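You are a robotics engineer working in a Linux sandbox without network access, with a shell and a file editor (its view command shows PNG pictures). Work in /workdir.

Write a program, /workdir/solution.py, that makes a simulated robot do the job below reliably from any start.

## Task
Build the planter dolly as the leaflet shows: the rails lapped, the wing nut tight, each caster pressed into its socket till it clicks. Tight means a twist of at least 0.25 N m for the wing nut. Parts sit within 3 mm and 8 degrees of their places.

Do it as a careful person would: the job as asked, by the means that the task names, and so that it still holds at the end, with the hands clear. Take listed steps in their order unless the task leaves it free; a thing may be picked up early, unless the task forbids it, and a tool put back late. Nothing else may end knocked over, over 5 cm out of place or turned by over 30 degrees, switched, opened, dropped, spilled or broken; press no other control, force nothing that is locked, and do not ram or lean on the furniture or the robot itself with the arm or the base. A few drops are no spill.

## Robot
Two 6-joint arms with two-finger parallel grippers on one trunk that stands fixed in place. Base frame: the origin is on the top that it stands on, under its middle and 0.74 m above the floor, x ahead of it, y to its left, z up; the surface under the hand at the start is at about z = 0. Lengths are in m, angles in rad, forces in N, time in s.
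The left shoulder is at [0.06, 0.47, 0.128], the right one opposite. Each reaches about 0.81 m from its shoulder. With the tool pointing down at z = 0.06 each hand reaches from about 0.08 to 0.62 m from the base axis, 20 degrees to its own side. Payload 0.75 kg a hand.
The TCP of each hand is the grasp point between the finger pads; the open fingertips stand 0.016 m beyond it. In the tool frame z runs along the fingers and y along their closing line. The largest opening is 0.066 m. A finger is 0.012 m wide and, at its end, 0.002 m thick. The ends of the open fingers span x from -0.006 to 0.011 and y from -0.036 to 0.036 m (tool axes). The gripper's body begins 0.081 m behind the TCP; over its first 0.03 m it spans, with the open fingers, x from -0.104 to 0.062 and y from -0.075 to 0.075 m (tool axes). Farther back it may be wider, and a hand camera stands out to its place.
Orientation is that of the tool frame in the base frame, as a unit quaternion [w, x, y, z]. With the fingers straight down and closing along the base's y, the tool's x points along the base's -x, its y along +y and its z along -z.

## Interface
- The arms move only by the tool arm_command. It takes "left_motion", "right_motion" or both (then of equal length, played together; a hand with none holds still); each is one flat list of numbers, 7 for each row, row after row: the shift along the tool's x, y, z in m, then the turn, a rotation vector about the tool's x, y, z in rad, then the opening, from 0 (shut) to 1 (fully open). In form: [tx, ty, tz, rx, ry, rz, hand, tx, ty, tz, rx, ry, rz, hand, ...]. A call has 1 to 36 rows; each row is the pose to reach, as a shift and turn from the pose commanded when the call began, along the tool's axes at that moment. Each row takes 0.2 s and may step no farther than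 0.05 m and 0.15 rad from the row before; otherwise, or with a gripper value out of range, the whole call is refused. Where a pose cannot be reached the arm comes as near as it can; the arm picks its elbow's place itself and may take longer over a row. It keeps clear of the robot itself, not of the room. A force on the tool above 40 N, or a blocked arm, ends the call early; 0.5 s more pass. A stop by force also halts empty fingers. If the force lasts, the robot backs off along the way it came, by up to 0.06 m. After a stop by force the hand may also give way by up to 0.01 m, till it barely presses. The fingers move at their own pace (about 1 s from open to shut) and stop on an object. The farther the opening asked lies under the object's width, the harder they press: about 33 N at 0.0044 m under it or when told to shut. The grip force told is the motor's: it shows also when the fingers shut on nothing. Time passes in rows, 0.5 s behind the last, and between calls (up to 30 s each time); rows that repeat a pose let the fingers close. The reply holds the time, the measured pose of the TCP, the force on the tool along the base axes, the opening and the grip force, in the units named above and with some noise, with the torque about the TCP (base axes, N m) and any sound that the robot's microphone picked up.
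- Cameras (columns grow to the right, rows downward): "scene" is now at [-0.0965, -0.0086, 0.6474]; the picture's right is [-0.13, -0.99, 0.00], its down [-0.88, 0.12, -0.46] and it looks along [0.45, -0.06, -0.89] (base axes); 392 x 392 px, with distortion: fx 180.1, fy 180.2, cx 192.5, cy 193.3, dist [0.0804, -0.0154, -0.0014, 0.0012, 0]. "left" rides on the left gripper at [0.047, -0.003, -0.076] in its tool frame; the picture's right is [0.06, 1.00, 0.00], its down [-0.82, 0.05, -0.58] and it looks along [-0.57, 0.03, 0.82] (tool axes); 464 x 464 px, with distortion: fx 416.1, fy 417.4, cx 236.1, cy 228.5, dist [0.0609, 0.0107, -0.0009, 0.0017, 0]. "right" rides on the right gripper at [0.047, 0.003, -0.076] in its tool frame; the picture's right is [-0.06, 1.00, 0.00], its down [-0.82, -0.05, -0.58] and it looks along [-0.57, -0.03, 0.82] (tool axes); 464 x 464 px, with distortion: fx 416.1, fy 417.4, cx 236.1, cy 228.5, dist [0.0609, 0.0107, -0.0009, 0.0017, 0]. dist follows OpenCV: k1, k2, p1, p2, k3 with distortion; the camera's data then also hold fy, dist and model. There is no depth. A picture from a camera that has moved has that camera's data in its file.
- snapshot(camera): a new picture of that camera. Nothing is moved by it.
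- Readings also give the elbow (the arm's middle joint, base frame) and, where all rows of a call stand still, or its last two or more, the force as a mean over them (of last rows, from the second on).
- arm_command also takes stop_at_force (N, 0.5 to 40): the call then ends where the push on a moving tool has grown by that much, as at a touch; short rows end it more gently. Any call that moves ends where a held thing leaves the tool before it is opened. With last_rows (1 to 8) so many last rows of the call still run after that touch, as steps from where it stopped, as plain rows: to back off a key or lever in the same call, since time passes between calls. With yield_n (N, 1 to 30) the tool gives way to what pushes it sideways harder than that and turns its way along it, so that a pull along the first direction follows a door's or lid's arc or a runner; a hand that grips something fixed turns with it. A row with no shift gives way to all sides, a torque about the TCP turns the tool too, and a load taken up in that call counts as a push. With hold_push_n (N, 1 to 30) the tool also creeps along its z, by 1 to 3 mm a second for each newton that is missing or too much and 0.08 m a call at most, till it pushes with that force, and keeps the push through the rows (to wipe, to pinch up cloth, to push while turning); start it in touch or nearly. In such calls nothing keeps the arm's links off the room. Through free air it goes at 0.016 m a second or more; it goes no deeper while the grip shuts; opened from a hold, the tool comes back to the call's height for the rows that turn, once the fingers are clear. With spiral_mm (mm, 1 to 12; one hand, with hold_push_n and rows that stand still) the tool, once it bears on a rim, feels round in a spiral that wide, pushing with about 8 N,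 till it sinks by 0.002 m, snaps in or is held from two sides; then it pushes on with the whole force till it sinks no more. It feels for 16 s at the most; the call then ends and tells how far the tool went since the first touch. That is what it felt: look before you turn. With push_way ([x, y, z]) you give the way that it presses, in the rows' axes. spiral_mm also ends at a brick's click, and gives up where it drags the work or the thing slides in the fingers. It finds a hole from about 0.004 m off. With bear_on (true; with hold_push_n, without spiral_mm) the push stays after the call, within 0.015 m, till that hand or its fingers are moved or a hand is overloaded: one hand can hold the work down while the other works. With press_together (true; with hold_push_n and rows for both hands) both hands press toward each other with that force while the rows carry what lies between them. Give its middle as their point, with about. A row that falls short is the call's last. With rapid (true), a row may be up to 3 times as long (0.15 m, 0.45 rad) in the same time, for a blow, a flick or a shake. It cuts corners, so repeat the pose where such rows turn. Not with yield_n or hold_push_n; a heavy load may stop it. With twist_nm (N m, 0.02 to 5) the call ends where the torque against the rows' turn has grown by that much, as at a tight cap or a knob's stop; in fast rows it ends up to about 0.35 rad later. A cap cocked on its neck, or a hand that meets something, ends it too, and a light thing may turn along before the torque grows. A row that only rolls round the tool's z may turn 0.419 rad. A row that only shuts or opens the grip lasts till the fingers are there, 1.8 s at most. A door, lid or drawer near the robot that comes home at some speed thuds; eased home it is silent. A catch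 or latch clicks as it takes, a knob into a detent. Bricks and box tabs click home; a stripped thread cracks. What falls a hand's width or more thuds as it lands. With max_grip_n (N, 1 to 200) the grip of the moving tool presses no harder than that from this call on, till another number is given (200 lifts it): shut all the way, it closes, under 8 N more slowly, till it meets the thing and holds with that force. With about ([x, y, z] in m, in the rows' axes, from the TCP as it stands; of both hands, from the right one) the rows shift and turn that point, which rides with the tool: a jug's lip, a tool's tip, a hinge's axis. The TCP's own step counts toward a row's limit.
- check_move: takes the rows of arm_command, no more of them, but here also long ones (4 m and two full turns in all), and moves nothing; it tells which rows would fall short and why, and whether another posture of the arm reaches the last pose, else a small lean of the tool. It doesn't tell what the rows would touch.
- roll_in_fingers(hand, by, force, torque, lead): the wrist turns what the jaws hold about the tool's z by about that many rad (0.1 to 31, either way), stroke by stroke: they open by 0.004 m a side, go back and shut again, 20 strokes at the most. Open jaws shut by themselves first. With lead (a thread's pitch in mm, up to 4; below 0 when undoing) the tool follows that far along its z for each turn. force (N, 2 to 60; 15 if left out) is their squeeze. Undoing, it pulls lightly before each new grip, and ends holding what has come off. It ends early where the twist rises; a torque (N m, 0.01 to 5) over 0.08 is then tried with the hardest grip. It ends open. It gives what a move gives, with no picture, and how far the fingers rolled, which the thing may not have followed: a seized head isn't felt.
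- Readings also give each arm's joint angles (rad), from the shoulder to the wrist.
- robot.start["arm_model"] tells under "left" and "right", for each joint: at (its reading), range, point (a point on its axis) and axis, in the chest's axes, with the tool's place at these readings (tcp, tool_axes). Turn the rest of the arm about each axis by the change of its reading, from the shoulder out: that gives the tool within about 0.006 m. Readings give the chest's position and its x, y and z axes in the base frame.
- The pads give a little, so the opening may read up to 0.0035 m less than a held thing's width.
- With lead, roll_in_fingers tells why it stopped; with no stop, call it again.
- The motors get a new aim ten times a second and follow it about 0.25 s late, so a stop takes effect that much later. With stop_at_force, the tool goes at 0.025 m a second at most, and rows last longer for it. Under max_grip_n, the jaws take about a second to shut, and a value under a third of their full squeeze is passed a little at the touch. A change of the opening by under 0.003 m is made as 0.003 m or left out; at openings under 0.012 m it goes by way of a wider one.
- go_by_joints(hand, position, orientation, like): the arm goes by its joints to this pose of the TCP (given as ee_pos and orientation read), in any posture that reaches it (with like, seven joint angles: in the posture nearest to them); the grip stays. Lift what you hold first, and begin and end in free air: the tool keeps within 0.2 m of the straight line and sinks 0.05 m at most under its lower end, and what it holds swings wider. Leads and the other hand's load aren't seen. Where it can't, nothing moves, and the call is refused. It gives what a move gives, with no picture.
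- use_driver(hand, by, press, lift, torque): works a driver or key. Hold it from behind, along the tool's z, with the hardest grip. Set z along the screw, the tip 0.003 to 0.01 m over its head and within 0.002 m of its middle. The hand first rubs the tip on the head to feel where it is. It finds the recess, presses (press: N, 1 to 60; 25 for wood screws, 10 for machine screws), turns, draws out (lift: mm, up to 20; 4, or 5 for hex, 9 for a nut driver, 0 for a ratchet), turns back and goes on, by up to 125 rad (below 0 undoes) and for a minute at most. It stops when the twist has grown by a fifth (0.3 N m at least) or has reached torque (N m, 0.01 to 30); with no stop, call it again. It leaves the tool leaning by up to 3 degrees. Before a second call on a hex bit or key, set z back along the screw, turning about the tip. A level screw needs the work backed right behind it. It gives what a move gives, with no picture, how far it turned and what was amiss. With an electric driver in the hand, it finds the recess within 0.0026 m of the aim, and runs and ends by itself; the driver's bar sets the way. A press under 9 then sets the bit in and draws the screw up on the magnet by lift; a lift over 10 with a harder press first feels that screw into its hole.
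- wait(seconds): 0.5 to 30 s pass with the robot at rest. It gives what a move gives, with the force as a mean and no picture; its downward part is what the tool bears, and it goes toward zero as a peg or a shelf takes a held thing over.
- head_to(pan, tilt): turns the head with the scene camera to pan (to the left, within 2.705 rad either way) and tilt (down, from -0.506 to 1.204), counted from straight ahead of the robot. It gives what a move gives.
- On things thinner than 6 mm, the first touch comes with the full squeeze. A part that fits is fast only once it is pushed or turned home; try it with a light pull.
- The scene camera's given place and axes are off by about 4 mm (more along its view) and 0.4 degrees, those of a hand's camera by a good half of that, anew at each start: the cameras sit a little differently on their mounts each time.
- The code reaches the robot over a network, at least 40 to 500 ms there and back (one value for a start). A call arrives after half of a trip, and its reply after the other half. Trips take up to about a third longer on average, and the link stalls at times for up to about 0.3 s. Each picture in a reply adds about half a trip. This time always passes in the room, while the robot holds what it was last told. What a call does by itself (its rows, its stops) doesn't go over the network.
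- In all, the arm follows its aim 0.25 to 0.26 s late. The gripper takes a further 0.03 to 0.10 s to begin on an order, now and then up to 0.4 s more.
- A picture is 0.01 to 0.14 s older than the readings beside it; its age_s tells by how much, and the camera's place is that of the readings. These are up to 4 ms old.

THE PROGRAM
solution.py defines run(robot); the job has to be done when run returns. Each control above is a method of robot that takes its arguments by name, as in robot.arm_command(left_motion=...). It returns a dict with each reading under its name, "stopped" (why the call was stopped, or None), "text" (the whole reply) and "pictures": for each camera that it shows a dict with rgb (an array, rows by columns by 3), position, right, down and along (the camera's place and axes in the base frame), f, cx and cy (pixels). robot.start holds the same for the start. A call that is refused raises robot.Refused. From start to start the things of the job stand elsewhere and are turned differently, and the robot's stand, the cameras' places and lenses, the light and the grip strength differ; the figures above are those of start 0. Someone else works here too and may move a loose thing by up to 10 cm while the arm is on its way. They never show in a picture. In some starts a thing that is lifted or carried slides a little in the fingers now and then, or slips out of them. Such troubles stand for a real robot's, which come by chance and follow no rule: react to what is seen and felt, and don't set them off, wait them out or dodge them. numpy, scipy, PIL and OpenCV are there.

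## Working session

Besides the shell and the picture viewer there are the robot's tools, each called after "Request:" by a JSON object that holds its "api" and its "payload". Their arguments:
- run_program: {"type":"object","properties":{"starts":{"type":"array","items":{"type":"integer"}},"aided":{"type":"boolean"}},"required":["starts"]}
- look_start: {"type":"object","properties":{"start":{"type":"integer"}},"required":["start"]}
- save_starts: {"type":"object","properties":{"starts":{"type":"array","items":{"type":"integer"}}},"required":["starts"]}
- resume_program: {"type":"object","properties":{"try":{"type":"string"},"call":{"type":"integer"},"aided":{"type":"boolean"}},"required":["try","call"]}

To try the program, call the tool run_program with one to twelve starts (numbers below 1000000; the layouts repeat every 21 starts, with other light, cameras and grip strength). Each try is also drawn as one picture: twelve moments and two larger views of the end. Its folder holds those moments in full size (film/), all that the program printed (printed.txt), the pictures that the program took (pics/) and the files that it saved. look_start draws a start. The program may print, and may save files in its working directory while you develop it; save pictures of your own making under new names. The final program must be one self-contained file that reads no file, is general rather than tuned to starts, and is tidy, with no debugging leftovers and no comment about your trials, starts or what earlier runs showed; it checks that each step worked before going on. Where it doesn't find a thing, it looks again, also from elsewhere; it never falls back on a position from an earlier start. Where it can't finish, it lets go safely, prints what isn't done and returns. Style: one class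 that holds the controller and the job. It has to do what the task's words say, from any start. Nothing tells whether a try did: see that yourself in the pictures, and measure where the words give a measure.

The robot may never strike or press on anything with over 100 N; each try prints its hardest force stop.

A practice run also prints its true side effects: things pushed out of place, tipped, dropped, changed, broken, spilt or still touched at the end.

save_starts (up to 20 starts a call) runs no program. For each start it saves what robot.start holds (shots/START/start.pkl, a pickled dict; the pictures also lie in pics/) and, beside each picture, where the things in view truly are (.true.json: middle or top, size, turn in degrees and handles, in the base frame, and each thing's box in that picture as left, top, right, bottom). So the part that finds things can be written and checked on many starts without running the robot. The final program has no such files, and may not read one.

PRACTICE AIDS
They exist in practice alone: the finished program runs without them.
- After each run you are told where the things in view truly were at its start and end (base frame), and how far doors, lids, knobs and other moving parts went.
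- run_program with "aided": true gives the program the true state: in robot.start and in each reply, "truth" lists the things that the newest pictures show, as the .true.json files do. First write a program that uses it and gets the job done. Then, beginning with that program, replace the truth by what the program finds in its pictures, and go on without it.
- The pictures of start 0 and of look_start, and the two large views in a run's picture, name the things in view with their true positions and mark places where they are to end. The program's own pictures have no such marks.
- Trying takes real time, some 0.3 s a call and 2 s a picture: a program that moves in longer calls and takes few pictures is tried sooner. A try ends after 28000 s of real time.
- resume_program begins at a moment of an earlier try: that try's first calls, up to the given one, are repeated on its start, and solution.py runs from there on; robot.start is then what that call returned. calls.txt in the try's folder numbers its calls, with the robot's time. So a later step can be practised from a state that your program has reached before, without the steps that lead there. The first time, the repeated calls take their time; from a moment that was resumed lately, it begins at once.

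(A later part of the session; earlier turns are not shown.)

Request:
{"api": "run_program", "payload": {"starts": [37,38,39,40,42,43,44,45,46,47]}}

```text
start 37: the program ran to its end; ended at 1137 s after 755 calls; force stops 0; side effects: none; picture: runs/057_start37/film.png
truly, at the start (base frame, m): bolt rail middle [0.475, -0.037, 0.02], turned 118.0 degrees; cross rail middle [0.204, 0.255, 0.013], turned -88.0 degrees; caster socket middle [0.379, 0.343, 0.016], turned 4.0 degrees; caster socket middle [0.346, 0.18, 0.016], turned -49.0 degrees; caster socket middle [0.265, 0.116, 0.016], turned -91.0 degrees; caster socket middle [0.434, 0.208, 0.016], turned 167.0 degrees; wing nut middle [0.116, 0.124, 0.009], turned -42.0 degrees; stem caster middle [0.317, -0.006, 0.013], turned 91.0 degrees; stem caster middle [0.134, -0.091, 0.013], turned -90.0 degrees; stem caster middle [0.216, -0.379, 0.013], turned -172.0 degrees; stem caster middle [0.494, -0.236, 0.013], turned -46.0 degrees; caster block middle [0.32, -0.255, 0.018], turned -90.0 degrees; socket block middle [0.28, 0.325, 0.013], turned -90.0 degrees; caster block middle [0.215, -0.215, 0.018], turned -90.0 degrees; leaflet middle [0.69, -0.048, 0.133], turned -87.0 degrees
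truly, at the end (base frame, m): bolt rail middle [0.289, 0.04, 0.02], turned 24.0 degrees; cross rail middle [0.289, 0.04, 0.013], turned -65.0 degrees; caster socket middle [0.403, 0.091, 0.023], turned 177.0 degrees; wing nut middle [0.289, 0.04, 0.038], turned 42.0 degrees; stem caster middle [0.231, 0.163, 0.054], turned 114.0 degrees; stem caster middle [0.341, -0.063, 0.054], turned 98.0 degrees; stem caster middle [0.392, 0.089, 0.054], turned -173.0 degrees; stem caster middle [0.168, -0.02, 0.054], turned -126.0 degrees; socket block middle [0.28, 0.325, 0.013], turned -90.0 degrees; caster block middle [0.32, -0.255, 0.018], turned -90.0 degrees; caster block middle [0.215, -0.215, 0.018], turned -90.0 degrees
The dolly is built.
#755 END t=1137 cpu=85

start 38: the program ran to its end; ended at 1363 s after 843 calls; force stops 2, the hardest at 57 N; side effects: none; picture: runs/057_start38/film.png
truly, at the start (base frame, m): bolt rail middle [0.278, 0.049, 0.02], turned 89.0 degrees; cross rail middle [0.207, 0.289, 0.013], turned -90.0 degrees; caster socket middle [0.138, 0.229, 0.016], turned -11.0 degrees; caster socket middle [0.357, 0.518, 0.016], turned 114.0 degrees; caster socket middle [0.347, 0.01, 0.016], turned -116.0 degrees; caster socket middle [0.413, 0.376, 0.016], turned -19.0 degrees; wing nut middle [0.416, 0.15, 0.009], turned 10.0 degrees; stem caster middle [0.429, -0.115, 0.013], turned -92.0 degrees; stem caster middle [0.135, -0.317, 0.013], turned 72.0 degrees; stem caster middle [0.466, -0.008, 0.013], turned 111.0 degrees; stem caster middle [0.164, -0.039, 0.013], turned -164.0 degrees; caster block middle [0.32, -0.255, 0.018], turned -90.0 degrees; socket block middle [0.28, 0.325, 0.013], turned -90.0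 degrees; caster block middle [0.154, -0.216, 0.018], turned -66.0 degrees; leaflet middle [0.659, -0.027, 0.133], turned -100.0 degrees
truly, at the end (base frame, m): bolt rail middle [0.233, 0.033, 0.02], turned 47.0 degrees; cross rail middle [0.233, 0.033, 0.013], turned -42.0 degrees; caster socket middle [0.14, 0.117, 0.023], turned -38.0 degrees; caster socket middle [0.318, 0.124, 0.023], turned -30.0 degrees; wing nut middle [0.233, 0.033, 0.038], turned -59.0 degrees; stem caster middle [0.142, -0.068, 0.054], turned -116.0 degrees; stem caster middle [0.328, -0.04, 0.054], turned 78.0 degrees; stem caster middle [0.315, 0.134, 0.054], turned 109.0 degrees; stem caster middle [0.133, 0.109, 0.054], turned -131.0 degrees; socket block middle [0.28, 0.325, 0.013], turned -90.0 degrees; caster block middle [0.32, -0.255, 0.018], turned -90.0 degrees; caster block middle [0.154, -0.216, 0.018], turned -66.0 degrees
Setback: the fingers do not get round the cross rail
The dolly is built.
#843 END t=1363 cpu=126

start 39: the program ran to its end; ended at 1968 s after 1028 calls; force stops 0; side effects: none; picture: runs/057_start39/film.png
truly, at the start (base frame, m): bolt rail middle [0.375, -0.012, 0.02], turned 45.0 degrees; cross rail middle [0.2, 0.195, 0.013], turned -90.0 degrees; caster socket middle [0.317, 0.368, 0.016], turned -95.0 degrees; caster socket middle [0.128, 0.047, 0.016], turned -87.0 degrees; caster socket middle [0.231, 0.406, 0.016], turned 133.0 degrees; caster socket middle [0.105, 0.259, 0.016], turned 58.0 degrees; wing nut middle [0.11, -0.293, 0.009], turned -25.0 degrees; stem caster middle [0.162, -0.062, 0.013], turned 85.0 degrees; stem caster middle [0.174, -0.173, 0.013], turned -94.0 degrees; stem caster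 middle [0.475, -0.209, 0.013], turned 123.0 degrees; stem caster middle [0.35, -0.183, 0.013], turned 90.0 degrees; socket block middle [0.28, 0.225, 0.013], turned -90.0 degrees; caster block middle [0.215, -0.315, 0.018], turned -90.0 degrees; caster block middle [0.32, -0.355, 0.018], turned -90.0 degrees; leaflet middle [0.683, -0.114, 0.133], turned -89.0 degrees
truly, at the end (base frame, m): bolt rail middle [0.298, -0.018, 0.02], turned 53.0 degrees; cross rail middle [0.298, -0.018, 0.013], turned -35.0 degrees; caster socket middle [0.224, -0.119, 0.023], turned 143.0 degrees; caster socket middle [0.197, 0.054, 0.023], turned -77.0 degrees; caster socket middle [0.373, 0.082, 0.023], turned 22.0 degrees; wing nut middle [0.298, -0.018, 0.038], turned 135.0 degrees; stem caster middle [0.203, 0.046, 0.054], turned -50.0 degrees; stem caster middle [0.217, -0.127, 0.054], turned -126.0 degrees; stem caster middle [0.39, -0.095, 0.054], turned -156.0 degrees; stem caster middle [0.38, 0.074, 0.054], turned -50.0 degrees; caster block middle [0.32, -0.355, 0.018], turned -90.0 degrees; caster block middle [0.215, -0.315, 0.018], turned -90.0 degrees; socket block middle [0.28, 0.225, 0.013], turned -90.0 degrees
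Setback: the fingers missed the socket
Setback: the caster slipped out of the fingers
The dolly is built.
#1028 END t=1968 cpu=145

start 40: the program ran to its end; ended at 1685 s after 919 calls; force stops 0; side effects: none; picture: runs/057_start40/film.png
truly, at the start (base frame, m): bolt rail middle [0.403, -0.095, 0.02], turned 113.0 degrees; cross rail middle [0.115, 0.179, 0.013], turned -42.0 degrees; caster socket middle [0.458, 0.281, 0.016], turned -7.0 degrees; caster socket middle [0.393, 0.209, 0.016], turned 124.0 degrees; caster socket middle [0.275, 0.403, 0.016], turned -80.0 degrees; caster socket middle [0.14, -0.128, 0.016], turned -42.0 degrees; wing nut middle [0.142, -0.197, 0.009], turned -106.0 degrees; stem caster middle [0.255, -0.049, 0.013], turned -126.0 degrees; stem caster middle [0.238, -0.156, 0.013], turned -59.0 degrees; stem caster middle [0.097, -0.311, 0.013], turned 44.0 degrees; stem caster middle [0.327, -0.322, 0.049], turned 68.0 degrees; socket block middle [0.28, 0.225, 0.013], turned -90.0 degrees; caster block middle [0.215, -0.315, 0.018], turned -90.0 degrees; caster block middle [0.328, -0.351, 0.018], turned -111.0 degrees; leaflet middle [0.682, -0.014, 0.133], turned -91.0 degrees
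truly, at the end (base frame, m): bolt rail middle [0.322, -0.032, 0.02], turned 50.0 degrees; cross rail middle [0.322, -0.032, 0.013], turned -40.0 degrees; caster socket middle [0.402, 0.064, 0.023], turned -44.0 degrees; caster socket middle [0.227, 0.049, 0.023], turned 113.0 degrees; wing nut middle [0.322, -0.032, 0.038], turned -132.0 degrees; stem caster middle [0.229, 0.06, 0.054], turned 80.0 degrees; stem caster middle [0.238, -0.138, 0.054], turned -114.0 degrees; stem caster middle [0.395, 0.073, 0.056], turned 127.0 degrees; stem caster middle [0.419, -0.103, 0.054], turned 79.0 degrees; caster block middle [0.328, -0.351, 0.018], turned -111.0 degrees; caster block middle [0.215, -0.315, 0.018], turned -90.0 degrees; socket block middle [0.28, 0.225, 0.013], turned -90.0 degrees
Setback: the caster is not where it was
Setback: the caster slipped out of the fingers
The dolly is built.
#919 END t=1685 cpu=139

start 42: the program ran to its end; ended at 1337 s after 783 calls; force stops 0; side effects: none; picture: runs/057_start42/film.png
truly, at the start (base frame, m): bolt rail middle [0.341, -0.106, 0.02], turned 89.0 degrees; cross rail middle [0.108, 0.145, 0.013], turned -89.0 degrees; caster socket middle [0.491, 0.0, 0.016], turned -178.0 degrees; caster socket middle [0.212, 0.246, 0.016], turned 173.0 degrees; caster socket middle [0.377, 0.341, 0.016], turned -5.0 degrees; caster socket middle [0.29, 0.005, 0.016], turned -105.0 degrees; wing nut middle [0.145, -0.063, 0.009], turned 42.0 degrees; stem caster middle [0.445, -0.238, 0.013], turned 138.0 degrees; stem caster middle [0.255, -0.09, 0.013], turned -168.0 degrees; stem caster middle [0.402, -0.243, 0.013], turned -20.0 degrees; stem caster middle [0.401, -0.59, 0.013],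 turned 159.0 degrees; socket block middle [0.28, 0.125, 0.013], turned -90.0 degrees; caster block middle [0.337, -0.4, 0.018], turned -67.0 degrees; caster block middle [0.215, -0.415, 0.018], turned -90.0 degrees; leaflet middle [0.648, -0.276, 0.133], turned -85.0 degrees
truly, at the end (base frame, m): bolt rail middle [0.229, -0.101, 0.02], turned 110.0 degrees; cross rail middle [0.228, -0.1, 0.013], turned -160.0 degrees; caster socket middle [0.185, 0.017, 0.023], turned -100.0 degrees; wing nut middle [0.229, -0.101, 0.038], turned 38.0 degrees; stem caster middle [0.348, -0.046, 0.054], turned 74.0 degrees; stem caster middle [0.191, 0.007, 0.054], turned -57.0 degrees; stem caster middle [0.28, -0.21, 0.054], turned 47.0 degrees; stem caster middle [0.112, -0.155, 0.054], turned -86.0 degrees; caster block middle [0.337, -0.4, 0.018], turned -67.0 degrees; caster block middle [0.215, -0.415, 0.018], turned -90.0 degrees
The dolly is built.
#783 END t=1337 cpu=94

start 43: the program ran to its end; ended at 1090 s after 695 calls; force stops 0; side effects: none; picture: runs/057_start43/film.png
truly, at the start (base frame, m): bolt rail middle [0.344, -0.16, 0.02], turned 4.0 degrees; cross rail middle [0.207, 0.09, 0.013], turned -87.0 degrees; caster socket middle [0.117, 0.043, 0.016], turned -108.0 degrees; caster socket middle [0.415, 0.235, 0.016], turned 32.0 degrees; caster socket middle [0.29, -0.055, 0.016], turned 174.0 degrees; caster socket middle [0.326, -0.222, 0.016], turned -10.0 degrees; wing nut middle [0.094, -0.204, 0.009], turned 131.0 degrees; stem caster middle [0.32, -0.588, 0.013], turned -62.0 degrees; stem caster middle [0.507, -0.375, 0.013], turned -33.0 degrees; stem caster middle [0.301, -0.269, 0.013], turned 83.0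 degrees; stem caster middle [0.531, -0.485, 0.013], turned -65.0 degrees; caster block middle [0.32, -0.455, 0.018], turned -90.0 degrees; caster block middle [0.215, -0.415, 0.018], turned -90.0 degrees
truly, at the end (base frame, m): bolt rail middle [0.311, -0.057, 0.02], turned -121.0 degrees; cross rail middle [0.31, -0.056, 0.013], turned -31.0 degrees; wing nut middle [0.311, -0.057, 0.038], turned -45.0 degrees; stem caster middle [0.197, -0.002, 0.054], turned -120.0 degrees; stem caster middle [0.421, -0.109, 0.054], turned 74.0 degrees; stem caster middle [0.25, -0.154, 0.054], turned 74.0 degrees; stem caster middle [0.372, 0.061, 0.054], turned 103.0 degrees; caster block middle [0.32, -0.455, 0.018], turned -90.0 degrees; caster block middle [0.215, -0.415, 0.018], turned -90.0 degrees
The dolly is built.
#695 END t=1090 cpu=87

start 44: the program ran to its end; ended at 1662 s after 955 calls; force stops 0; side effects: none; picture: runs/057_start44/film.png
truly, at the start (base frame, m): bolt rail middle [0.416, 0.019, 0.02], turned 23.0 degrees; cross rail middle [0.401, 0.486, 0.013], turned -75.0 degrees; caster socket middle [0.197, 0.238, 0.016], turned -117.0 degrees; caster socket middle [0.157, 0.363, 0.016], turned -11.0 degrees; caster socket middle [0.283, 0.237, 0.016], turned 76.0 degrees; caster socket middle [0.089, 0.189, 0.016], turned 137.0 degrees; wing nut middle [0.313, 0.156, 0.009], turned 125.0 degrees; stem caster middle [0.153, 0.092, 0.013], turned -79.0 degrees; stem caster middle [0.43, -0.297, 0.013], turned -39.0 degrees; stem caster middle [0.244, -0.283, 0.013], turned 112.0 degrees; stem caster middle [0.102, -0.066, 0.013], turned 37.0 degrees; caster block middle [0.215, -0.115, 0.018], turned -90.0 degrees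; caster block middle [0.32, -0.155, 0.018], turned -90.0 degrees; socket block middle [0.28, 0.425, 0.013], turned -90.0 degrees; leaflet middle [0.691, 0.077, 0.133], turned -93.0 degrees
truly, at the end (base frame, m): bolt rail middle [0.291, 0.068, 0.02], turned 29.0 degrees; cross rail middle [0.291, 0.068, 0.013], turned -60.0 degrees; wing nut middle [0.291, 0.068, 0.038], turned 106.0 degrees; stem caster middle [0.237, 0.169, 0.054], turned -46.0 degrees; stem caster middle [0.176, -0.001, 0.054], turned -122.0 degrees; stem caster middle [0.354, -0.029, 0.054], turned 90.0 degrees; stem caster middle [0.391, 0.124, 0.054], turned -153.0 degrees; socket block middle [0.28, 0.425, 0.013], turned -90.0 degrees
Setback: the socket is not where it was
Setback: the caster slipped out of the fingers
Setback: the caster slipped out of the fingers
The dolly is built.
#955 END t=1662 cpu=141

start 45: the program ran to its end; ended at 1210 s after 778 calls; force stops 0; side effects: none; picture: runs/057_start45/film.png
truly, at the start (base frame, m): bolt rail middle [0.409, -0.06, 0.02], turned 94.0 degrees; cross rail middle [0.438, 0.341, 0.013], turned -63.0 degrees; caster socket middle [0.238, 0.112, 0.016], turned -60.0 degrees; caster socket middle [0.179, 0.005, 0.016], turned 16.0 degrees; caster socket middle [0.2, 0.346, 0.016], turned 47.0 degrees; caster socket middle [0.495, 0.081, 0.016], turned -178.0 degrees; wing nut middle [0.094, 0.211, 0.009], turned 108.0 degrees; stem caster middle [0.232, -0.332, 0.013], turned 143.0 degrees; stem caster middle [0.158, -0.34, 0.013], turned -120.0 degrees; stem caster middle [0.271, -0.047, 0.013], turned -61.0 degrees; stem caster middle [0.319, -0.365, 0.013], turned 56.0 degrees; caster block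 middle [0.32, -0.255, 0.018], turned -90.0 degrees; caster block middle [0.215, -0.215, 0.018], turned -90.0 degrees; socket block middle [0.28, 0.325, 0.013], turned -90.0 degrees; leaflet middle [0.669, -0.086, 0.133], turned -92.0 degrees
truly, at the end (base frame, m): bolt rail middle [0.263, 0.012, 0.02], turned -139.0 degrees; cross rail middle [0.263, 0.012, 0.013], turned -49.0 degrees; caster socket middle [0.357, 0.094, 0.023], turned 157.0 degrees; wing nut middle [0.263, 0.012, 0.038], turned 115.0 degrees; stem caster middle [0.349, -0.072, 0.054], turned 71.0 degrees; stem caster middle [0.353, 0.104, 0.054], turned 116.0 degrees; stem caster middle [0.165, -0.08, 0.054], turned -109.0 degrees; stem caster middle [0.172, 0.099, 0.054], turned -142.0 degrees; socket block middle [0.28, 0.325, 0.013], turned -90.0 degrees; caster block middle [0.32, -0.255, 0.018], turned -90.0 degrees; caster block middle [0.215, -0.215, 0.018], turned -90.0 degrees
The dolly is built.
#778 END t=1210 cpu=91

start 46: the program ran to its end; ended at 2967 s after 1478 calls; force stops 0; side effects: none; picture: runs/057_start46/film.png
truly, at the start (base frame, m): bolt rail middle [0.49, -0.135, 0.02], turned 97.0 degrees; cross rail middle [0.161, 0.137, 0.013], turned -67.0 degrees; caster socket middle [0.384, 0.141, 0.016], turned 161.0 degrees; caster socket middle [0.395, -0.045, 0.016], turned -77.0 degrees; caster socket middle [0.175, -0.067, 0.016], turned 106.0 degrees; caster socket middle [0.538, 0.075, 0.016], turned 67.0 degrees; wing nut middle [0.266, -0.181, 0.009], turned 92.0 degrees; stem caster middle [0.097, -0.267, 0.013], turned 112.0 degrees; stem caster middle [0.394, -0.199, 0.013], turned -18.0 degrees; stem caster middle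 [0.326, -0.308, 0.013], turned 98.0 degrees; stem caster middle [0.303, -0.084, 0.013], turned -131.0 degrees; socket block middle [0.28, 0.125, 0.013], turned -90.0 degrees; caster block middle [0.32, -0.455, 0.018], turned -90.0 degrees; caster block middle [0.215, -0.415, 0.018], turned -90.0 degrees; leaflet middle [0.687, -0.193, 0.133], turned -87.0 degrees
truly, at the end (base frame, m): bolt rail middle [0.235, -0.092, 0.02], turned -159.0 degrees; cross rail middle [0.235, -0.091, 0.013], turned -69.0 degrees; wing nut middle [0.235, -0.092, 0.038], turned 38.0 degrees; stem caster middle [0.351, -0.037, 0.054], turned 95.0 degrees; stem caster middle [0.287, -0.2, 0.054], turned 49.0 degrees; stem caster middle [0.115, -0.126, 0.054], turned 109.0 degrees; stem caster middle [0.183, 0.017, 0.054], turned -131.0 degrees; caster block middle [0.32, -0.455, 0.018], turned -90.0 degrees; caster block middle [0.215, -0.415, 0.018], turned -90.0 degrees
Setback: the caster is not where it was
Setback: the bolt rail slipped out of the fingers
Setback: the bolt rail is not where it was
Setback: the left arm does not reach that far
Setback: the left arm does not reach that far
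Setback: the left arm does not reach that far
Setback: the left arm does not reach that far
Setback: the left arm does not reach that far
The dolly is built.
#1478 END t=2967 cpu=336

start 47: the program ran to its end; ended at 1459 s after 843 calls; force stops 0; side effects: none; picture: runs/057_start47/film.png
truly, at the start (base frame, m): bolt rail middle [0.448, -0.104, 0.02], turned 88.0 degrees; cross rail middle [0.33, 0.402, 0.013], turned -15.0 degrees; caster socket middle [0.483, 0.112, 0.016], turned 123.0 degrees; caster socket middle [0.225, 0.289, 0.016], turned -49.0 degrees; caster socket middle [0.2, 0.116, 0.016], turned -60.0 degrees; caster socket middle [0.142, 0.278, 0.016], turned 177.0 degrees; wing nut middle [0.273, 0.038, 0.009], turned -15.0 degrees; stem caster middle [0.315, -0.054, 0.013], turned -147.0 degrees; stem caster middle [0.071, -0.17, 0.013], turned -22.0 degrees; stem caster middle [0.313, -0.502, 0.013], turned -166.0 degrees; stem caster middle [0.447, -0.329, 0.013], turned -154.0 degrees; socket block middle [0.28, 0.225, 0.013], turned -90.0 degrees; caster block middle [0.32, -0.355, 0.018], turned -90.0 degrees; caster block middle [0.215, -0.315, 0.018], turned -90.0 degrees; leaflet middle [0.642, -0.079, 0.133], turned -82.0 degrees
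truly, at the end (base frame, m): bolt rail middle [0.282, -0.046, 0.02], turned 50.0 degrees; cross rail middle [0.282, -0.046, 0.013], turned -39.0 degrees; caster socket middle [0.363, 0.049, 0.023], turned 93.0 degrees; wing nut middle [0.282, -0.046, 0.038], turned 60.0 degrees; stem caster middle [0.383, -0.115, 0.054], turned 66.0 degrees; stem caster middle [0.196, -0.151, 0.054], turned -114.0 degrees; stem caster middle [0.357, 0.058, 0.054], turned 125.0 degrees; stem caster middle [0.181, 0.023, 0.054], turned -114.0 degrees; caster block middle [0.32, -0.355, 0.018], turned -90.0 degrees; caster block middle [0.215, -0.315, 0.018], turned -90.0 degrees; socket block middle [0.28, 0.225, 0.013], turned -90.0 degrees
Setback: the caster slipped out of the fingers
The dolly is built.
#843 END t=1459 cpu=101
```

```bash
cd /workdir; grep -v -E 'settle|feed|stroke' runs/057_start40/detail.txt | cut -c1-330 | awk '/insert socket/{n++} n>=4' | head -80
```

```text
#615 insert socket 0 0 19.183 -0.239
#617 CK  t=1163
#621 sighted caster score 0.44/0.39 0.911 [[ 0.8  1.  -0.4] mm [-0.  0. -0.] deg]
#628 shut left [[0.8 0.4 0.4] mm [-0.2  0.1  0.7] deg] 44.900
#631 held caster score 0.52/0.50 [[-0.5  0.   1.2] mm [-1.2 -0.7 -0.3] deg]
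#631 sighted socket score 0.52/0.48 0.990 [[ 0.3 -0.1  0.1] mm [ 0. -0.  0.] deg]
#653 insert caster 0 0 22.380 0.119
#655 CK  t=1223
#658 sighted caster score 0.45/0.41 0.997 [[-0.2 -1.3  1.6] mm [-0.1 -0.  -0. ] deg]
#670 press 10 [0.62 2.08 1.05] [-0.1  2.4 16.1] False False
#671 press 13 [0.88 2.41 0.26] [-1.7  4.2 18.7] True False
#672 CK  t=1246
#676 sighted caster score 0.36/0.31 0.988 [[-0.8 -0.4 -0.6] mm [-0.  -0.  -0.3] deg]
#682 shut right [[-0.3 -0.6  1.1] mm [ 0.4 -0.1  0.1] deg] 44.900
#685 held caster score 0.50/0.46 [[-1.9  0.1  2.5] mm [-2.9 -0.6 -3.4] deg]
#685 sighted socket score 0.48/0.41 0.991 [[-0.5 -0.4  0.1] mm [ 0.  0. -0.] deg]
#701 insert caster 0 0 21.612 0.119
#703 CK  t=1296
#706 sighted caster score 0.40/0.36 0.996 [[1.8 1.4 0.8] mm [0.6 0.2 0.8] deg]
#717 press 10 [-1.23 -1.72  0.79] [ 0.1 -1.4 13.5] False False
#718 press 13 [-1.44 -2.05  0.39] [ 1.4  0.  16.9] True False
#719 CK  t=1317
#722 sighted caster score 0.46/0.39 0.998 [[0.6 1.  0.1] mm [ 0.   0.  -0.4] deg]
#727 shut right [[ 0.8  0.4 -0.4] mm [-0.2 -0.6  0. ] deg] 44.500
#730 held caster score 0.41/0.39 [[-0.2 -0.2  0.7] mm [-1.1 -0.8 -0.7] deg]
#730 sighted socket score 0.47/0.46 0.990 [[1.9 0.8 0.1] mm [-0. -0.  0.] deg]
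#747 insert caster 0 0 23.050 0.086
#749 CK  t=1365
#753 sighted caster score 0.40/0.38 0.995 [[0.5 2.4 1.7] mm [-0.  -0.1 -0.3] deg]
#764 press 10 [-0.44  0.87  0.69] [ 4.4  4.6 18. ] False False
#765 press 13 [-0.74  0.77  0.79] [ 3.3  2.2 22.8] True False
#766 CK  t=1392
#769 sighted caster score 0.48/0.44 0.987 [[-0.   0.4 -1. ] mm [ 0.   0.  -0.5] deg]
#774 shut right [[-0.7 -0.3  0.1] mm [-0.6  0.4  0.3] deg] 44.900
#777 held caster score 0.49/0.46 [[-0.9 -0.2  0.8] mm [-0.4 -0.5  0.1] deg]
#780 down right [[-0.2 -0.2  0.9] mm [ 0.1 -0.1  0. ] deg]
#785 sighted caster score 0.42/0.38 0.952 [[ 0.1 -0.3 -0.4] mm [ 0.   0.  -0.3] deg]
#791 shut right [[0.2 0.5 1. ] mm [-0.4  0.2  0.6] deg] 44.500
#863 survey [('cro', [320, -33, 13]), ('bol', [321, -34, 20]), ('soc', [415, -115, 23]), ('soc', [401, 62, 23]), ('soc', [240, -129, 23]), ('soc', [226, 49, 23]), ('cas', [417, -105, 54]), ('cas', [235, -139, 54]), ('cas', [228, 59, 54]), ('win', [321, -33, 37]), ('lea', [684, -10, 132]), ('soc', [278, 225, 13]), ('cas', [328, -
#863 CK  t=1578
#866 sighted caster score 0.39/0.35 0.945 [[-0.1 -0.6 -0.4] mm [ 0.   0.  -0.3] deg]
#874 shut right [[ 0.  -1.  -0.8] mm [ 0.   0.5 -0.1] deg] 44.500
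#877 held caster score 0.41/0.40 [[-0.8  0.   2.6] mm [-1.2 -0.7 -0.4] deg]
#877 sighted socket score 0.38/0.35 0.989 [[0.6 0.9 0.1] mm [0. 0. 0.] deg]
#896 insert caster 0 0 21.490 0.128
#898 CK  t=1642
#902 sighted caster score 0.42/0.36 0.980 [[-2.   1.4  1.8] mm [-0.5 -0.3  0.8] deg]
#915 press 10 [-1.52  1.76  0.96] [-1.8  1.3 15.5] False False
#916 press 13 [-2.09  1.98  0.06] [-4.8  5.9 15.9] True False
#917 CK  t=1677
#917 CK  t=1677
#919 END t=1685 cpu=139
```

```bash
cd /workdir; grep -n -E '^#|heard' runs/057_start40/replies.txt | grep -B1 heard | cut -c1-200 | grep -v '^--' | paste - - | cut -c1-220
```

```text
13054:#671 arm_command [3] {}	13076:heard: snap
14030:#718 arm_command [3] {}	14052:heard: snap
15006:#765 arm_command [2] {}	15028:heard: snap
17754:#916 arm_command [3] {}	17776:heard: snap
17777:#917 arm_command [5] {}	17799:heard: pop
```

```bash
cd /workdir; grep -h 'heard' runs/04[5-9]*/replies.txt runs/05*/replies.txt | sort | uniq -c; grep -l 'heard:.*pop' runs/*/replies.txt; awk '/^#913 /,/^#919 /' runs/057_start40/replies.txt | grep -E '^#|right_(moment|contact|ee_pos|joint|orient|width)|left_(ee_pos)|stopp|heard|time_s' | cut -c1-220; sed -n '/^#898 CK/,$p' runs/057_start40/detail.txt
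```

```text
      1 heard: pop
    119 heard: snap
      1 heard: thud
runs/057_start40/replies.txt
#913 arm_command [2] {}
time_s: 1671.3
left_ee_pos: [0.3898, 0.0698, 0.1134]
right_ee_pos: [0.3088, -0.5632, 0.244]
right_orientation: [-0.003, 0.292, 0.956, -0.003]
right_contact_force: [3.2, -1.4, 0.3]
right_moment: [-0.04, -0.08, 0.01]
right_width: 0.0589
right_joint angles: [-0.354, -0.304, 0.0, 1.836, -0.005, 1.616, 0.236]
#914 arm_command [1] {}
time_s: 1672.2
left_ee_pos: [0.389, 0.0714, 0.1139]
right_ee_pos: [0.3088, -0.5631, 0.244]
right_orientation: [-0.003, 0.292, 0.956, -0.003]
right_contact_force: [3.4, -0.3, -0.4]
right_moment: [-0.05, -0.07, 0.08]
right_width: 0.0589
right_joint angles: [-0.354, -0.304, 0.0, 1.836, -0.005, 1.616, 0.236]
#915 arm_command [4] {}
time_s: 1673.8
left_ee_pos: [0.3883, 0.072, 0.1125]
right_ee_pos: [0.3087, -0.5631, 0.2441]
right_orientation: [-0.003, 0.292, 0.956, -0.003]
right_contact_force: [2.1, -1.4, 0.0]
right_moment: [-0.03, -0.05, 0.01]
right_width: 0.0589
right_joint angles: [-0.354, -0.305, 0.0, 1.836, -0.005, 1.616, 0.236]
#916 arm_command [3] {}
time_s: 1675.1
left_ee_pos: [0.3878, 0.0722, 0.1116]
right_ee_pos: [0.3086, -0.5631, 0.2442]
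right_orientation: [-0.002, 0.291, 0.957, -0.002]
right_contact_force: [1.7, -1.3, -0.3]
right_moment: [-0.06, -0.04, 0.03]
right_width: 0.0589
right_joint angles: [-0.354, -0.305, 0.0, 1.836, -0.005, 1.616, 0.236]
heard: snap
#917 arm_command [5] {}
time_s: 1676.8
left_ee_pos: [0.3878, 0.0724, 0.1537]
right_ee_pos: [0.3086, -0.5631, 0.2443]
right_orientation: [-0.002, 0.291, 0.957, -0.002]
right_contact_force: [2.0, -1.3, 0.2]
right_moment: [-0.05, -0.06, 0.04]
right_width: 0.0589
right_joint angles: [-0.354, -0.305, 0.0, 1.836, -0.005, 1.616, 0.236]
heard: pop
#918 arm_command [29] {}
time_s: 1683.5
left_ee_pos: [0.3133, 0.5601, 0.2434]
right_ee_pos: [0.3083, -0.5628, 0.2445]
right_orientation: [-0.002, 0.291, 0.957, -0.002]
right_contact_force: [2.4, -1.1, -0.6]
right_moment: [-0.02, -0.06, -0.02]
right_width: 0.0589
right_joint angles: [-0.354, -0.307, 0.0, 1.836, -0.005, 1.616, 0.236]
#919 arm_command [2] {}
#898 CK  t=1642
#902 sighted caster score 0.42/0.36 0.980 [[-2.   1.4  1.8] mm [-0.5 -0.3  0.8] deg]
#904 settle [-0.11  0.02  0.42]
#905 feed [-0.21  0.05 17.22] [-0.4  0.8  1.2] 2.802
#906 feed [-0.21 -0.04 17.02] [-3.9  5.3 -0.3] 5.602
#907 feed [-0.85  0.5  11.33] [-7.8 11.3 -2.8] 0
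#908 feed [-0.75  0.15  9.33] [-4.1  5.6  0.7] 1.005
#909 feed [ 0.06 -1.01  7.63] [-1.2  3.5  2.1] 2.302
#910 feed [ 0.03 -0.71  3.64] [-1.5  1.2  2.2] 0
#911 feed [-0.44 -0.35  2.04] [-8.6 10.7  1.6] 1.402
#912 feed [-0.14 -0.61  2.04] [-9.  11.6  2.1] 4.406
#913 feed [ 0.19 -0.7   1.84] [ 1.2 -1.3 11.7] 7.209
#915 press 10 [-1.52  1.76  0.96] [-1.8  1.3 15.5] False False
#916 press 13 [-2.09  1.98  0.06] [-4.8  5.9 15.9] True False
#917 CK  t=1677
#917 CK  t=1677
#919 END t=1685 cpu=139
```

```bash
cd /workdir; grep -v -E 'feed|stroke' runs/057_start38/detail.txt | cut -c1-420 | head -60; grep -n -E '^#|stopped|Stopped' runs/057_start38/replies.txt | grep -B1 -i stopped | cut -c1-300
```

```text
#71 survey [('lea', [665, -38, 132]), ('cro', [215, 286, 13]), ('cas', [322, -260, 18]), ('soc', [288, 321, 14]), ('bol', [283, 45, 20]), ('cas', [156, -219, 18]), ('soc', [145, 226, 16]), ('soc', [368, 514, 16]), ('soc', [352, 5, 16]), ('soc', [421, 371, 16]), ('cas', [431, -121, 14]), ('cas', [471, -14, 13]), ('cas', [168, -42, 13]), ('cas', [137, -321, 14]), ('win', [422, 144, 9])]
#71 CK  t=130
#74 sighted caster score 0.50/0.39 0.992 [[ 0.3 -0.3  0.1] mm [-0.  -0.   0.3] deg]
#76 settle [-0.64 -1.07 -2.3 ]
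#78 settle [ 0.15  0.3  -0.81]
#79 shut right [[ 0.6 -0.3  1.7] mm [-0.2  0.3 -0.1] deg] 44.900
#82 held caster score 0.44/0.40 [[-0.1  0.   0.2] mm [0.5 0.6 0. ] deg]
#85 settle [-0.87 -1.14 -0.69]
#86 settle [-0.96 -0.74 -0.79]
#86 down right [[ 1.2 -0.8 -0.2] mm [-0.1 -0.3  0.4] deg]
#92 sighted bolt rail score 0.74/0.54 0.982 [[-0.2 -0.  -0.1] mm [-0.   0.  -0.1] deg]
#94 settle [ 0.25  0.1  -0.79]
#96 settle [-0.86  0.07 -2.44]
#97 settle [ 0.38  0.88 -2.75]
#98 settle [-1.25 -0.44 -0.41]
#99 settle [ 0.38  0.16 -0.01]
#100 shut left [[-0.1  0.7 -0.3] mm [-0.   0.1 -0.3] deg] 44.600
#103 held bolt rail score 0.68/0.49 [[-0.4 -0.1  0.4] mm [ 0.1 -0.4 -0. ] deg]
#106 settle [-0.55  0.06 -0.33]
#106 down left [[-0.3  0.5 -0.3] mm [ 0.1 -0.   0.1] deg]
#108 CK  t=210
#111 sighted cross rail score 0.84/0.80 0.995 [[ 0.1 -0.2 -0.4] mm [ 0. -0.  0.] deg]
#114 settle [ 0.44 -0.31  5.87]
#115 settle [ 1.02 -1.32  5.57]
#116 settle [ 1.09 -1.29  5.76]
#117 settle [ 1.49 -1.29  5.96]
#187 survey [('lea', [666, -38, 132]), ('cro', [234, 373, 13]), ('bol', [240, 30, 20]), ('cas', [322, -260, 19]), ('soc', [288, 321, 13]), ('cas', [156, -219, 18]), ('soc', [368, 513, 16]), ('soc', [146, 227, 16]), ('soc', [421, 371, 15]), ('soc', [352, 5, 16]), ('cas', [459, -306, 14]), ('cas', [432, -121, 14]), ('cas', [137, -320, 14]), ('cas', [470, -14, 13]), ('win', [422, 144, 8])]
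#187 CK  t=346
#191 sighted cross rail score 0.84/0.70 0.999 [[ 0.2  0.6 -0.7] mm [0.  0.  0.1] deg]
#194 settle [-2.26  0.94 -1.09]
#195 settle [ 0.28 -0.75  0.19]
#196 shut left [[-1.5  0.8 -0.4] mm [0.7 0.1 1.2] deg] 44.600
#199 held cross rail score 0.78/0.68 [[-1.2 -0.1  0.9] mm [0.1 0.  0.6] deg]
#199 sighted bolt rail score 0.67/0.65 0.929 [[ 0.4 -0.  -0.3] mm [-0. -0. -0.] deg]
#203 settle [-0.7  -0.22  3.48]
#204 settle [ 0.43 -0.21  0.78]
#221 insert cross rail 0 0 26.777 -0.285
#223 CK  t=425
#226 sighted lapped rails score 0.70/0.62 0.993 [[-0.1  1.4 -0.1] mm [0.3 0.5 0.5] deg]
#228 settle [-1.02  0.98 -0.34]
#229 settle [-1.16  1.34 -2.89]
#230 settle [-0.64  0.09 -2.15]
#238 press 7 [0.24 0.17 0.55] [-1.   2.5 13.3] False False
#239 CK  t=444
#242 sighted wing nut score 0.53/0.45 0.955 [[ 0.5 -0.2 -0.2] mm [ 0.  0. -0.] deg]
#245 settle [-0.86  0.75 -1.6 ]
#246 settle [-0.05 -0.16 -0.98]
#247 shut left [[-0.4  0.1  0.6] mm [0.4 0.2 0.3] deg] 39.800
#250 held wing nut score 0.47/0.45 [[-0.3 -0.1  0.2] mm [ 0.9 -0.4 -0.2] deg]
#253 settle [-0.81  0.8  -0.56]
#254 settle [-1.13  0.17 -0.73]
#254 down left [[-0.7 -0.7  0.9] mm [-0.2  0.5 -0.1] deg]
#259 sighted wing nut score 0.53/0.48 0.708 [[-0.2 -0.6 -0.4] mm [-0.  -0.   0.8] deg]
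#262 settle [-0.87  0.27 -0.69]
#263 settle [-0.07  0.85 -1.69]
#264 settle [-0.07  0.73 -1.67]
#265 settle [-0.08 -0.65 -1.62]
#266 shut left [[ 0.  -0.4  0.6] mm [-0.1  0.2 -0.3] deg] 39.800
#269 held wing nut score 0.64/0.59 [[-0.8 -0.1  0.8] mm [ 0.   0.2 -0.3] deg]
#272 settle [ 0.28 -0.77  1.23]
1950:#115 arm_command [1] {}
1973:stopped in row 1 (left hand): the force on the tool passed its limit at 42 N (the readings are from after the stop); the commanded pose is now the measured one
--
2020:#118 arm_command [1] {}
2045:stopped in row 1 (left hand): the force on the tool passed its limit at 57 N (the readings are from after the stop); the commanded pose is now the measured one
```

```bash
cd /workdir; grep -v -E 'feed|stroke|settle' runs/057_start46/detail.txt | cut -c1-460 | head -60
```

```text
#71 survey [('lea', [690, -193, 133]), ('bol', [489, -137, 20]), ('cas', [213, -416, 18]), ('cro', [160, 137, 13]), ('cas', [318, -456, 18]), ('soc', [280, 124, 13]), ('soc', [174, -68, 16]), ('soc', [384, 140, 16]), ('soc', [538, 73, 16]), ('soc', [394, -46, 16]), ('cas', [302, -84, 14]), ('cas', [393, -201, 13]), ('cas', [325, -310, 14]), ('cas', [96, -268, 14]), ('win', [265, -182, 9])]
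#71 CK  t=142
#74 sighted socket score 0.65/0.59 0.983 [[ 0.  -0.4  0.4] mm [-0.  0.  0.] deg]
#79 shut right [[-1.4  0.5 -1. ] mm [ 0.1  0.2 -0.1] deg] 22.300
#82 held socket score 0.61/0.54 [[-0.1  0.  -0.7] mm [-0.2 -0.  -0.3] deg]
#85 down right [[-0.4  0.7  0.5] mm [ 0.1 -0.2 -0.2] deg]
#90 sighted caster score 0.01/0.00 0.000 [[-12.9 -10.1   0. ] mm [-0.  -0.   1.5] deg]
#161 survey [('lea', [689, -194, 133]), ('bol', [489, -136, 19]), ('cas', [318, -457, 19]), ('cro', [161, 136, 12]), ('cas', [213, -416, 19]), ('soc', [280, 125, 13]), ('soc', [538, 73, 16]), ('soc', [384, 140, 15]), ('soc', [190, -211, 16]), ('soc', [394, -46, 16]), ('cas', [392, -201, 13]), ('cas', [387, -116, 13]), ('cas', [96, -268, 14]), ('cas', [325, -309, 13]), ('win', [265, -182, 8])]
#161 CK  t=341
#164 sighted wing nut score 0.52/0.43 0.961 [[ 0.3 -0.1  0.3] mm [-0.  -0.  -0.6] deg]
#171 shut right [[-0.5  1.  -0.9] mm [ 0.3 -0.2  0.1] deg] 39.900
#174 held wing nut score 0.41/0.35 [[ 0.2  0.1 -1.2] mm [-0.3 -0.3 -0.7] deg]
#177 down right [[-0.2  0.4 -0.6] mm [ 0.2 -0.5 -0.2] deg]
#182 sighted bolt rail score 0.74/0.62 0.977 [[-0.5 -0.2  0.8] mm [0.  0.  0.1] deg]
#188 shut right [[-0.9 -1.7 -1.2] mm [-0.1 -0.   0.2] deg] 44.900
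#329 survey [('lea', [687, -194, 134]), ('cro', [161, 137, 13]), ('cas', [213, -416, 18]), ('cas', [318, -456, 19]), ('bol', [415, -93, 43]), ('soc', [279, 124, 13]), ('soc', [190, -211, 16]), ('soc', [537, 73, 16]), ('soc', [384, 140, 16]), ('cas', [378, -116, 14]), ('cas', [325, -309, 13]), ('cas', [393, -200, 13]), ('cas', [96, -268, 13]), ('win', [430, -360, 9])]
#329 CK  t=741
#332 sighted caster score 0.38/0.34 0.982 [[-0.5 -0.3  0.1] mm [-0.  -0.  -0.4] deg]
#336 shut right [[-1.5 -0.1  0.2] mm [0.2 0.1 0. ] deg] 44.500
#339 held caster score 0.54/0.49 [[-0.2  0.1  0.5] mm [ 1.7  1.1 -0.3] deg]
#343 down right [[-0.9 -0.2 -0. ] mm [-0.5  0.2 -0.4] deg]
#348 sighted bolt rail score 0.20/0.16 0.783 [[  8.3 -13.6   0. ] mm [ 0.   0.  -2.8] deg]
#419 survey [('lea', [689, -194, 134]), ('cro', [160, 137, 13]), ('bol', [416, -86, 20]), ('cas', [213, -416, 18]), ('cas', [318, -457, 19]), ('soc', [280, 125, 13]), ('soc', [538, 73, 16]), ('soc', [296, -51, 11]), ('soc', [191, -211, 17]), ('soc', [384, 140, 16]), ('cas', [393, -200, 13]), ('cas', [96, -267, 13]), ('cas', [489, -480, 14]), ('cas', [325, -310, 14]), ('win', [430, -360, 9])]
#419 CK  t=944
#423 sighted socket score 0.49/0.44 0.990 [[-0.3  1.1 -0.2] mm [-0. -0. -0.] deg]
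#428 shut left [[-0.4  0.4  1.6] mm [-0.3 -0.3  0.1] deg] 23.000
#431 held socket score 0.67/0.65 [[-0.4 -0.   0.8] mm [ 0.2 -1.1 -0.1] deg]
#435 down left [[ 0.3 -0.8  1.7] mm [-0.4 -0.  -0.1] deg]
#441 sighted bolt rail score 0.75/0.61 0.968 [[-0.5  0.4  0.2] mm [-0.  -0.   0.1] deg]
#448 shut right [[-1.4 -0.2  2.3] mm [ 0.3  0.  -0. ] deg] 44.700
#451 held bolt rail score 0.67/0.49 [[-0.3 -0.  -0.1] mm [ 0.2  0.1 -0. ] deg]
#454 down right [[-0.1  1.  -0.1] mm [ 0.4 -0.   0.1] deg]
#456 CK  t=1045
#460 sighted cross rail score 0.81/0.69 0.999 [[-0.3  0.3  0.5] mm [ 0.   0.  -0.1] deg]
#465 shut left [[-0.9  0.1 -0.1] mm [-0.1  0.3 -0.4] deg] 44.700
#468 held cross rail score 0.67/0.65 [[-0.8 -0.   0.4] mm [-0.3  0.  -0. ] deg]
#468 sighted bolt rail score 0.72/0.69 0.935 [[-0.7  1.1 -0.1] mm [0. 0. 0.] deg]
#486 insert cross rail 0 0 20.115 -0.104
#488 CK  t=1096
#492 sighted lapped rails score 0.72/0.68 0.991 [[ 0.3 -1.8 -0. ] mm [-0.2 -0.1  0.3] deg]
#505 press 7 [0.06 0.35 0.9 ] [ 0.1 -0.4 13.3] False False
#506 CK  t=1126
#509 sighted wing nut score 0.49/0.47 0.557 [[-0.1  0.1 -0.3] mm [ 0.   0.  -0.1] deg]
#514 shut right [[-0.1  0.4  0.8] mm [-0.5 -0.1 -0.3] deg] 39.900
#517 held wing nut score 0.63/0.59 [[-0.4 -0.   0.9] mm [0.7 0.2 0.2] deg]
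#520 down right [[-0.4 -0.2  1.2] mm [-0.3  0.1  0.3] deg]
#525 sighted wing nut score 0.53/0.48 0.991 [[-0.1 -0.2  0. ] mm [-0.  -0.   0.1] deg]
#532 shut right [[-2.5  0.4 -1.5] mm [-0.2  0.6  0.5] deg] 16.800
#535 held wing nut score 0.55/0.46 [[-0.1  0.  -0.5] mm [-0.2 -0.9 -0.2] deg]
#535 sighted bolt rail score 0.57/0.43 0.683 [[-0.5 -2.1  0. ] mm [-0. -0.  0.] deg]
#548 insert wing nut 0 0 6.702 0.003
#548 CK  t=1190
#554 sighted lapped rails score 0.65/0.64 0.987 [[ 1.1 -1.5  0.3] mm [0.1 0.  0.2] deg]
#554 sighted wing nut score 0.53/0.49 0.996 [[-0.3 -0.1  0.5] mm [ 0.  -0.   2.1] deg]
#559 shut right [[-0.4  0.4  0.7] mm [-0.2  0.4  2.4] deg] 16.800
#565 sighted lapped rails score 0.66/0.65 0.991 [[-0.3  0.2  0.3] mm [ 0.1  0.  -0.1] deg]
#565 sighted wing nut score 0.53/0.51 0.995 [[-0.3 -0.1  0.3] mm [ 0.  -0.   0.9] deg]
#566 shut right [[ 0.2  0.  -1.8] mm [-0.1 -0.1  0.8] deg] 16.800
#572 sighted lapped rails score 0.70/0.64 0.996 [[-0.  -0.1  0.3] mm [ 0.1  0.  -0. ] deg]
#572 sighted wing nut score 0.53/0.50 0.996 [[0.  0.  0.1] mm [ 0.  -0.   0.1] deg]
```

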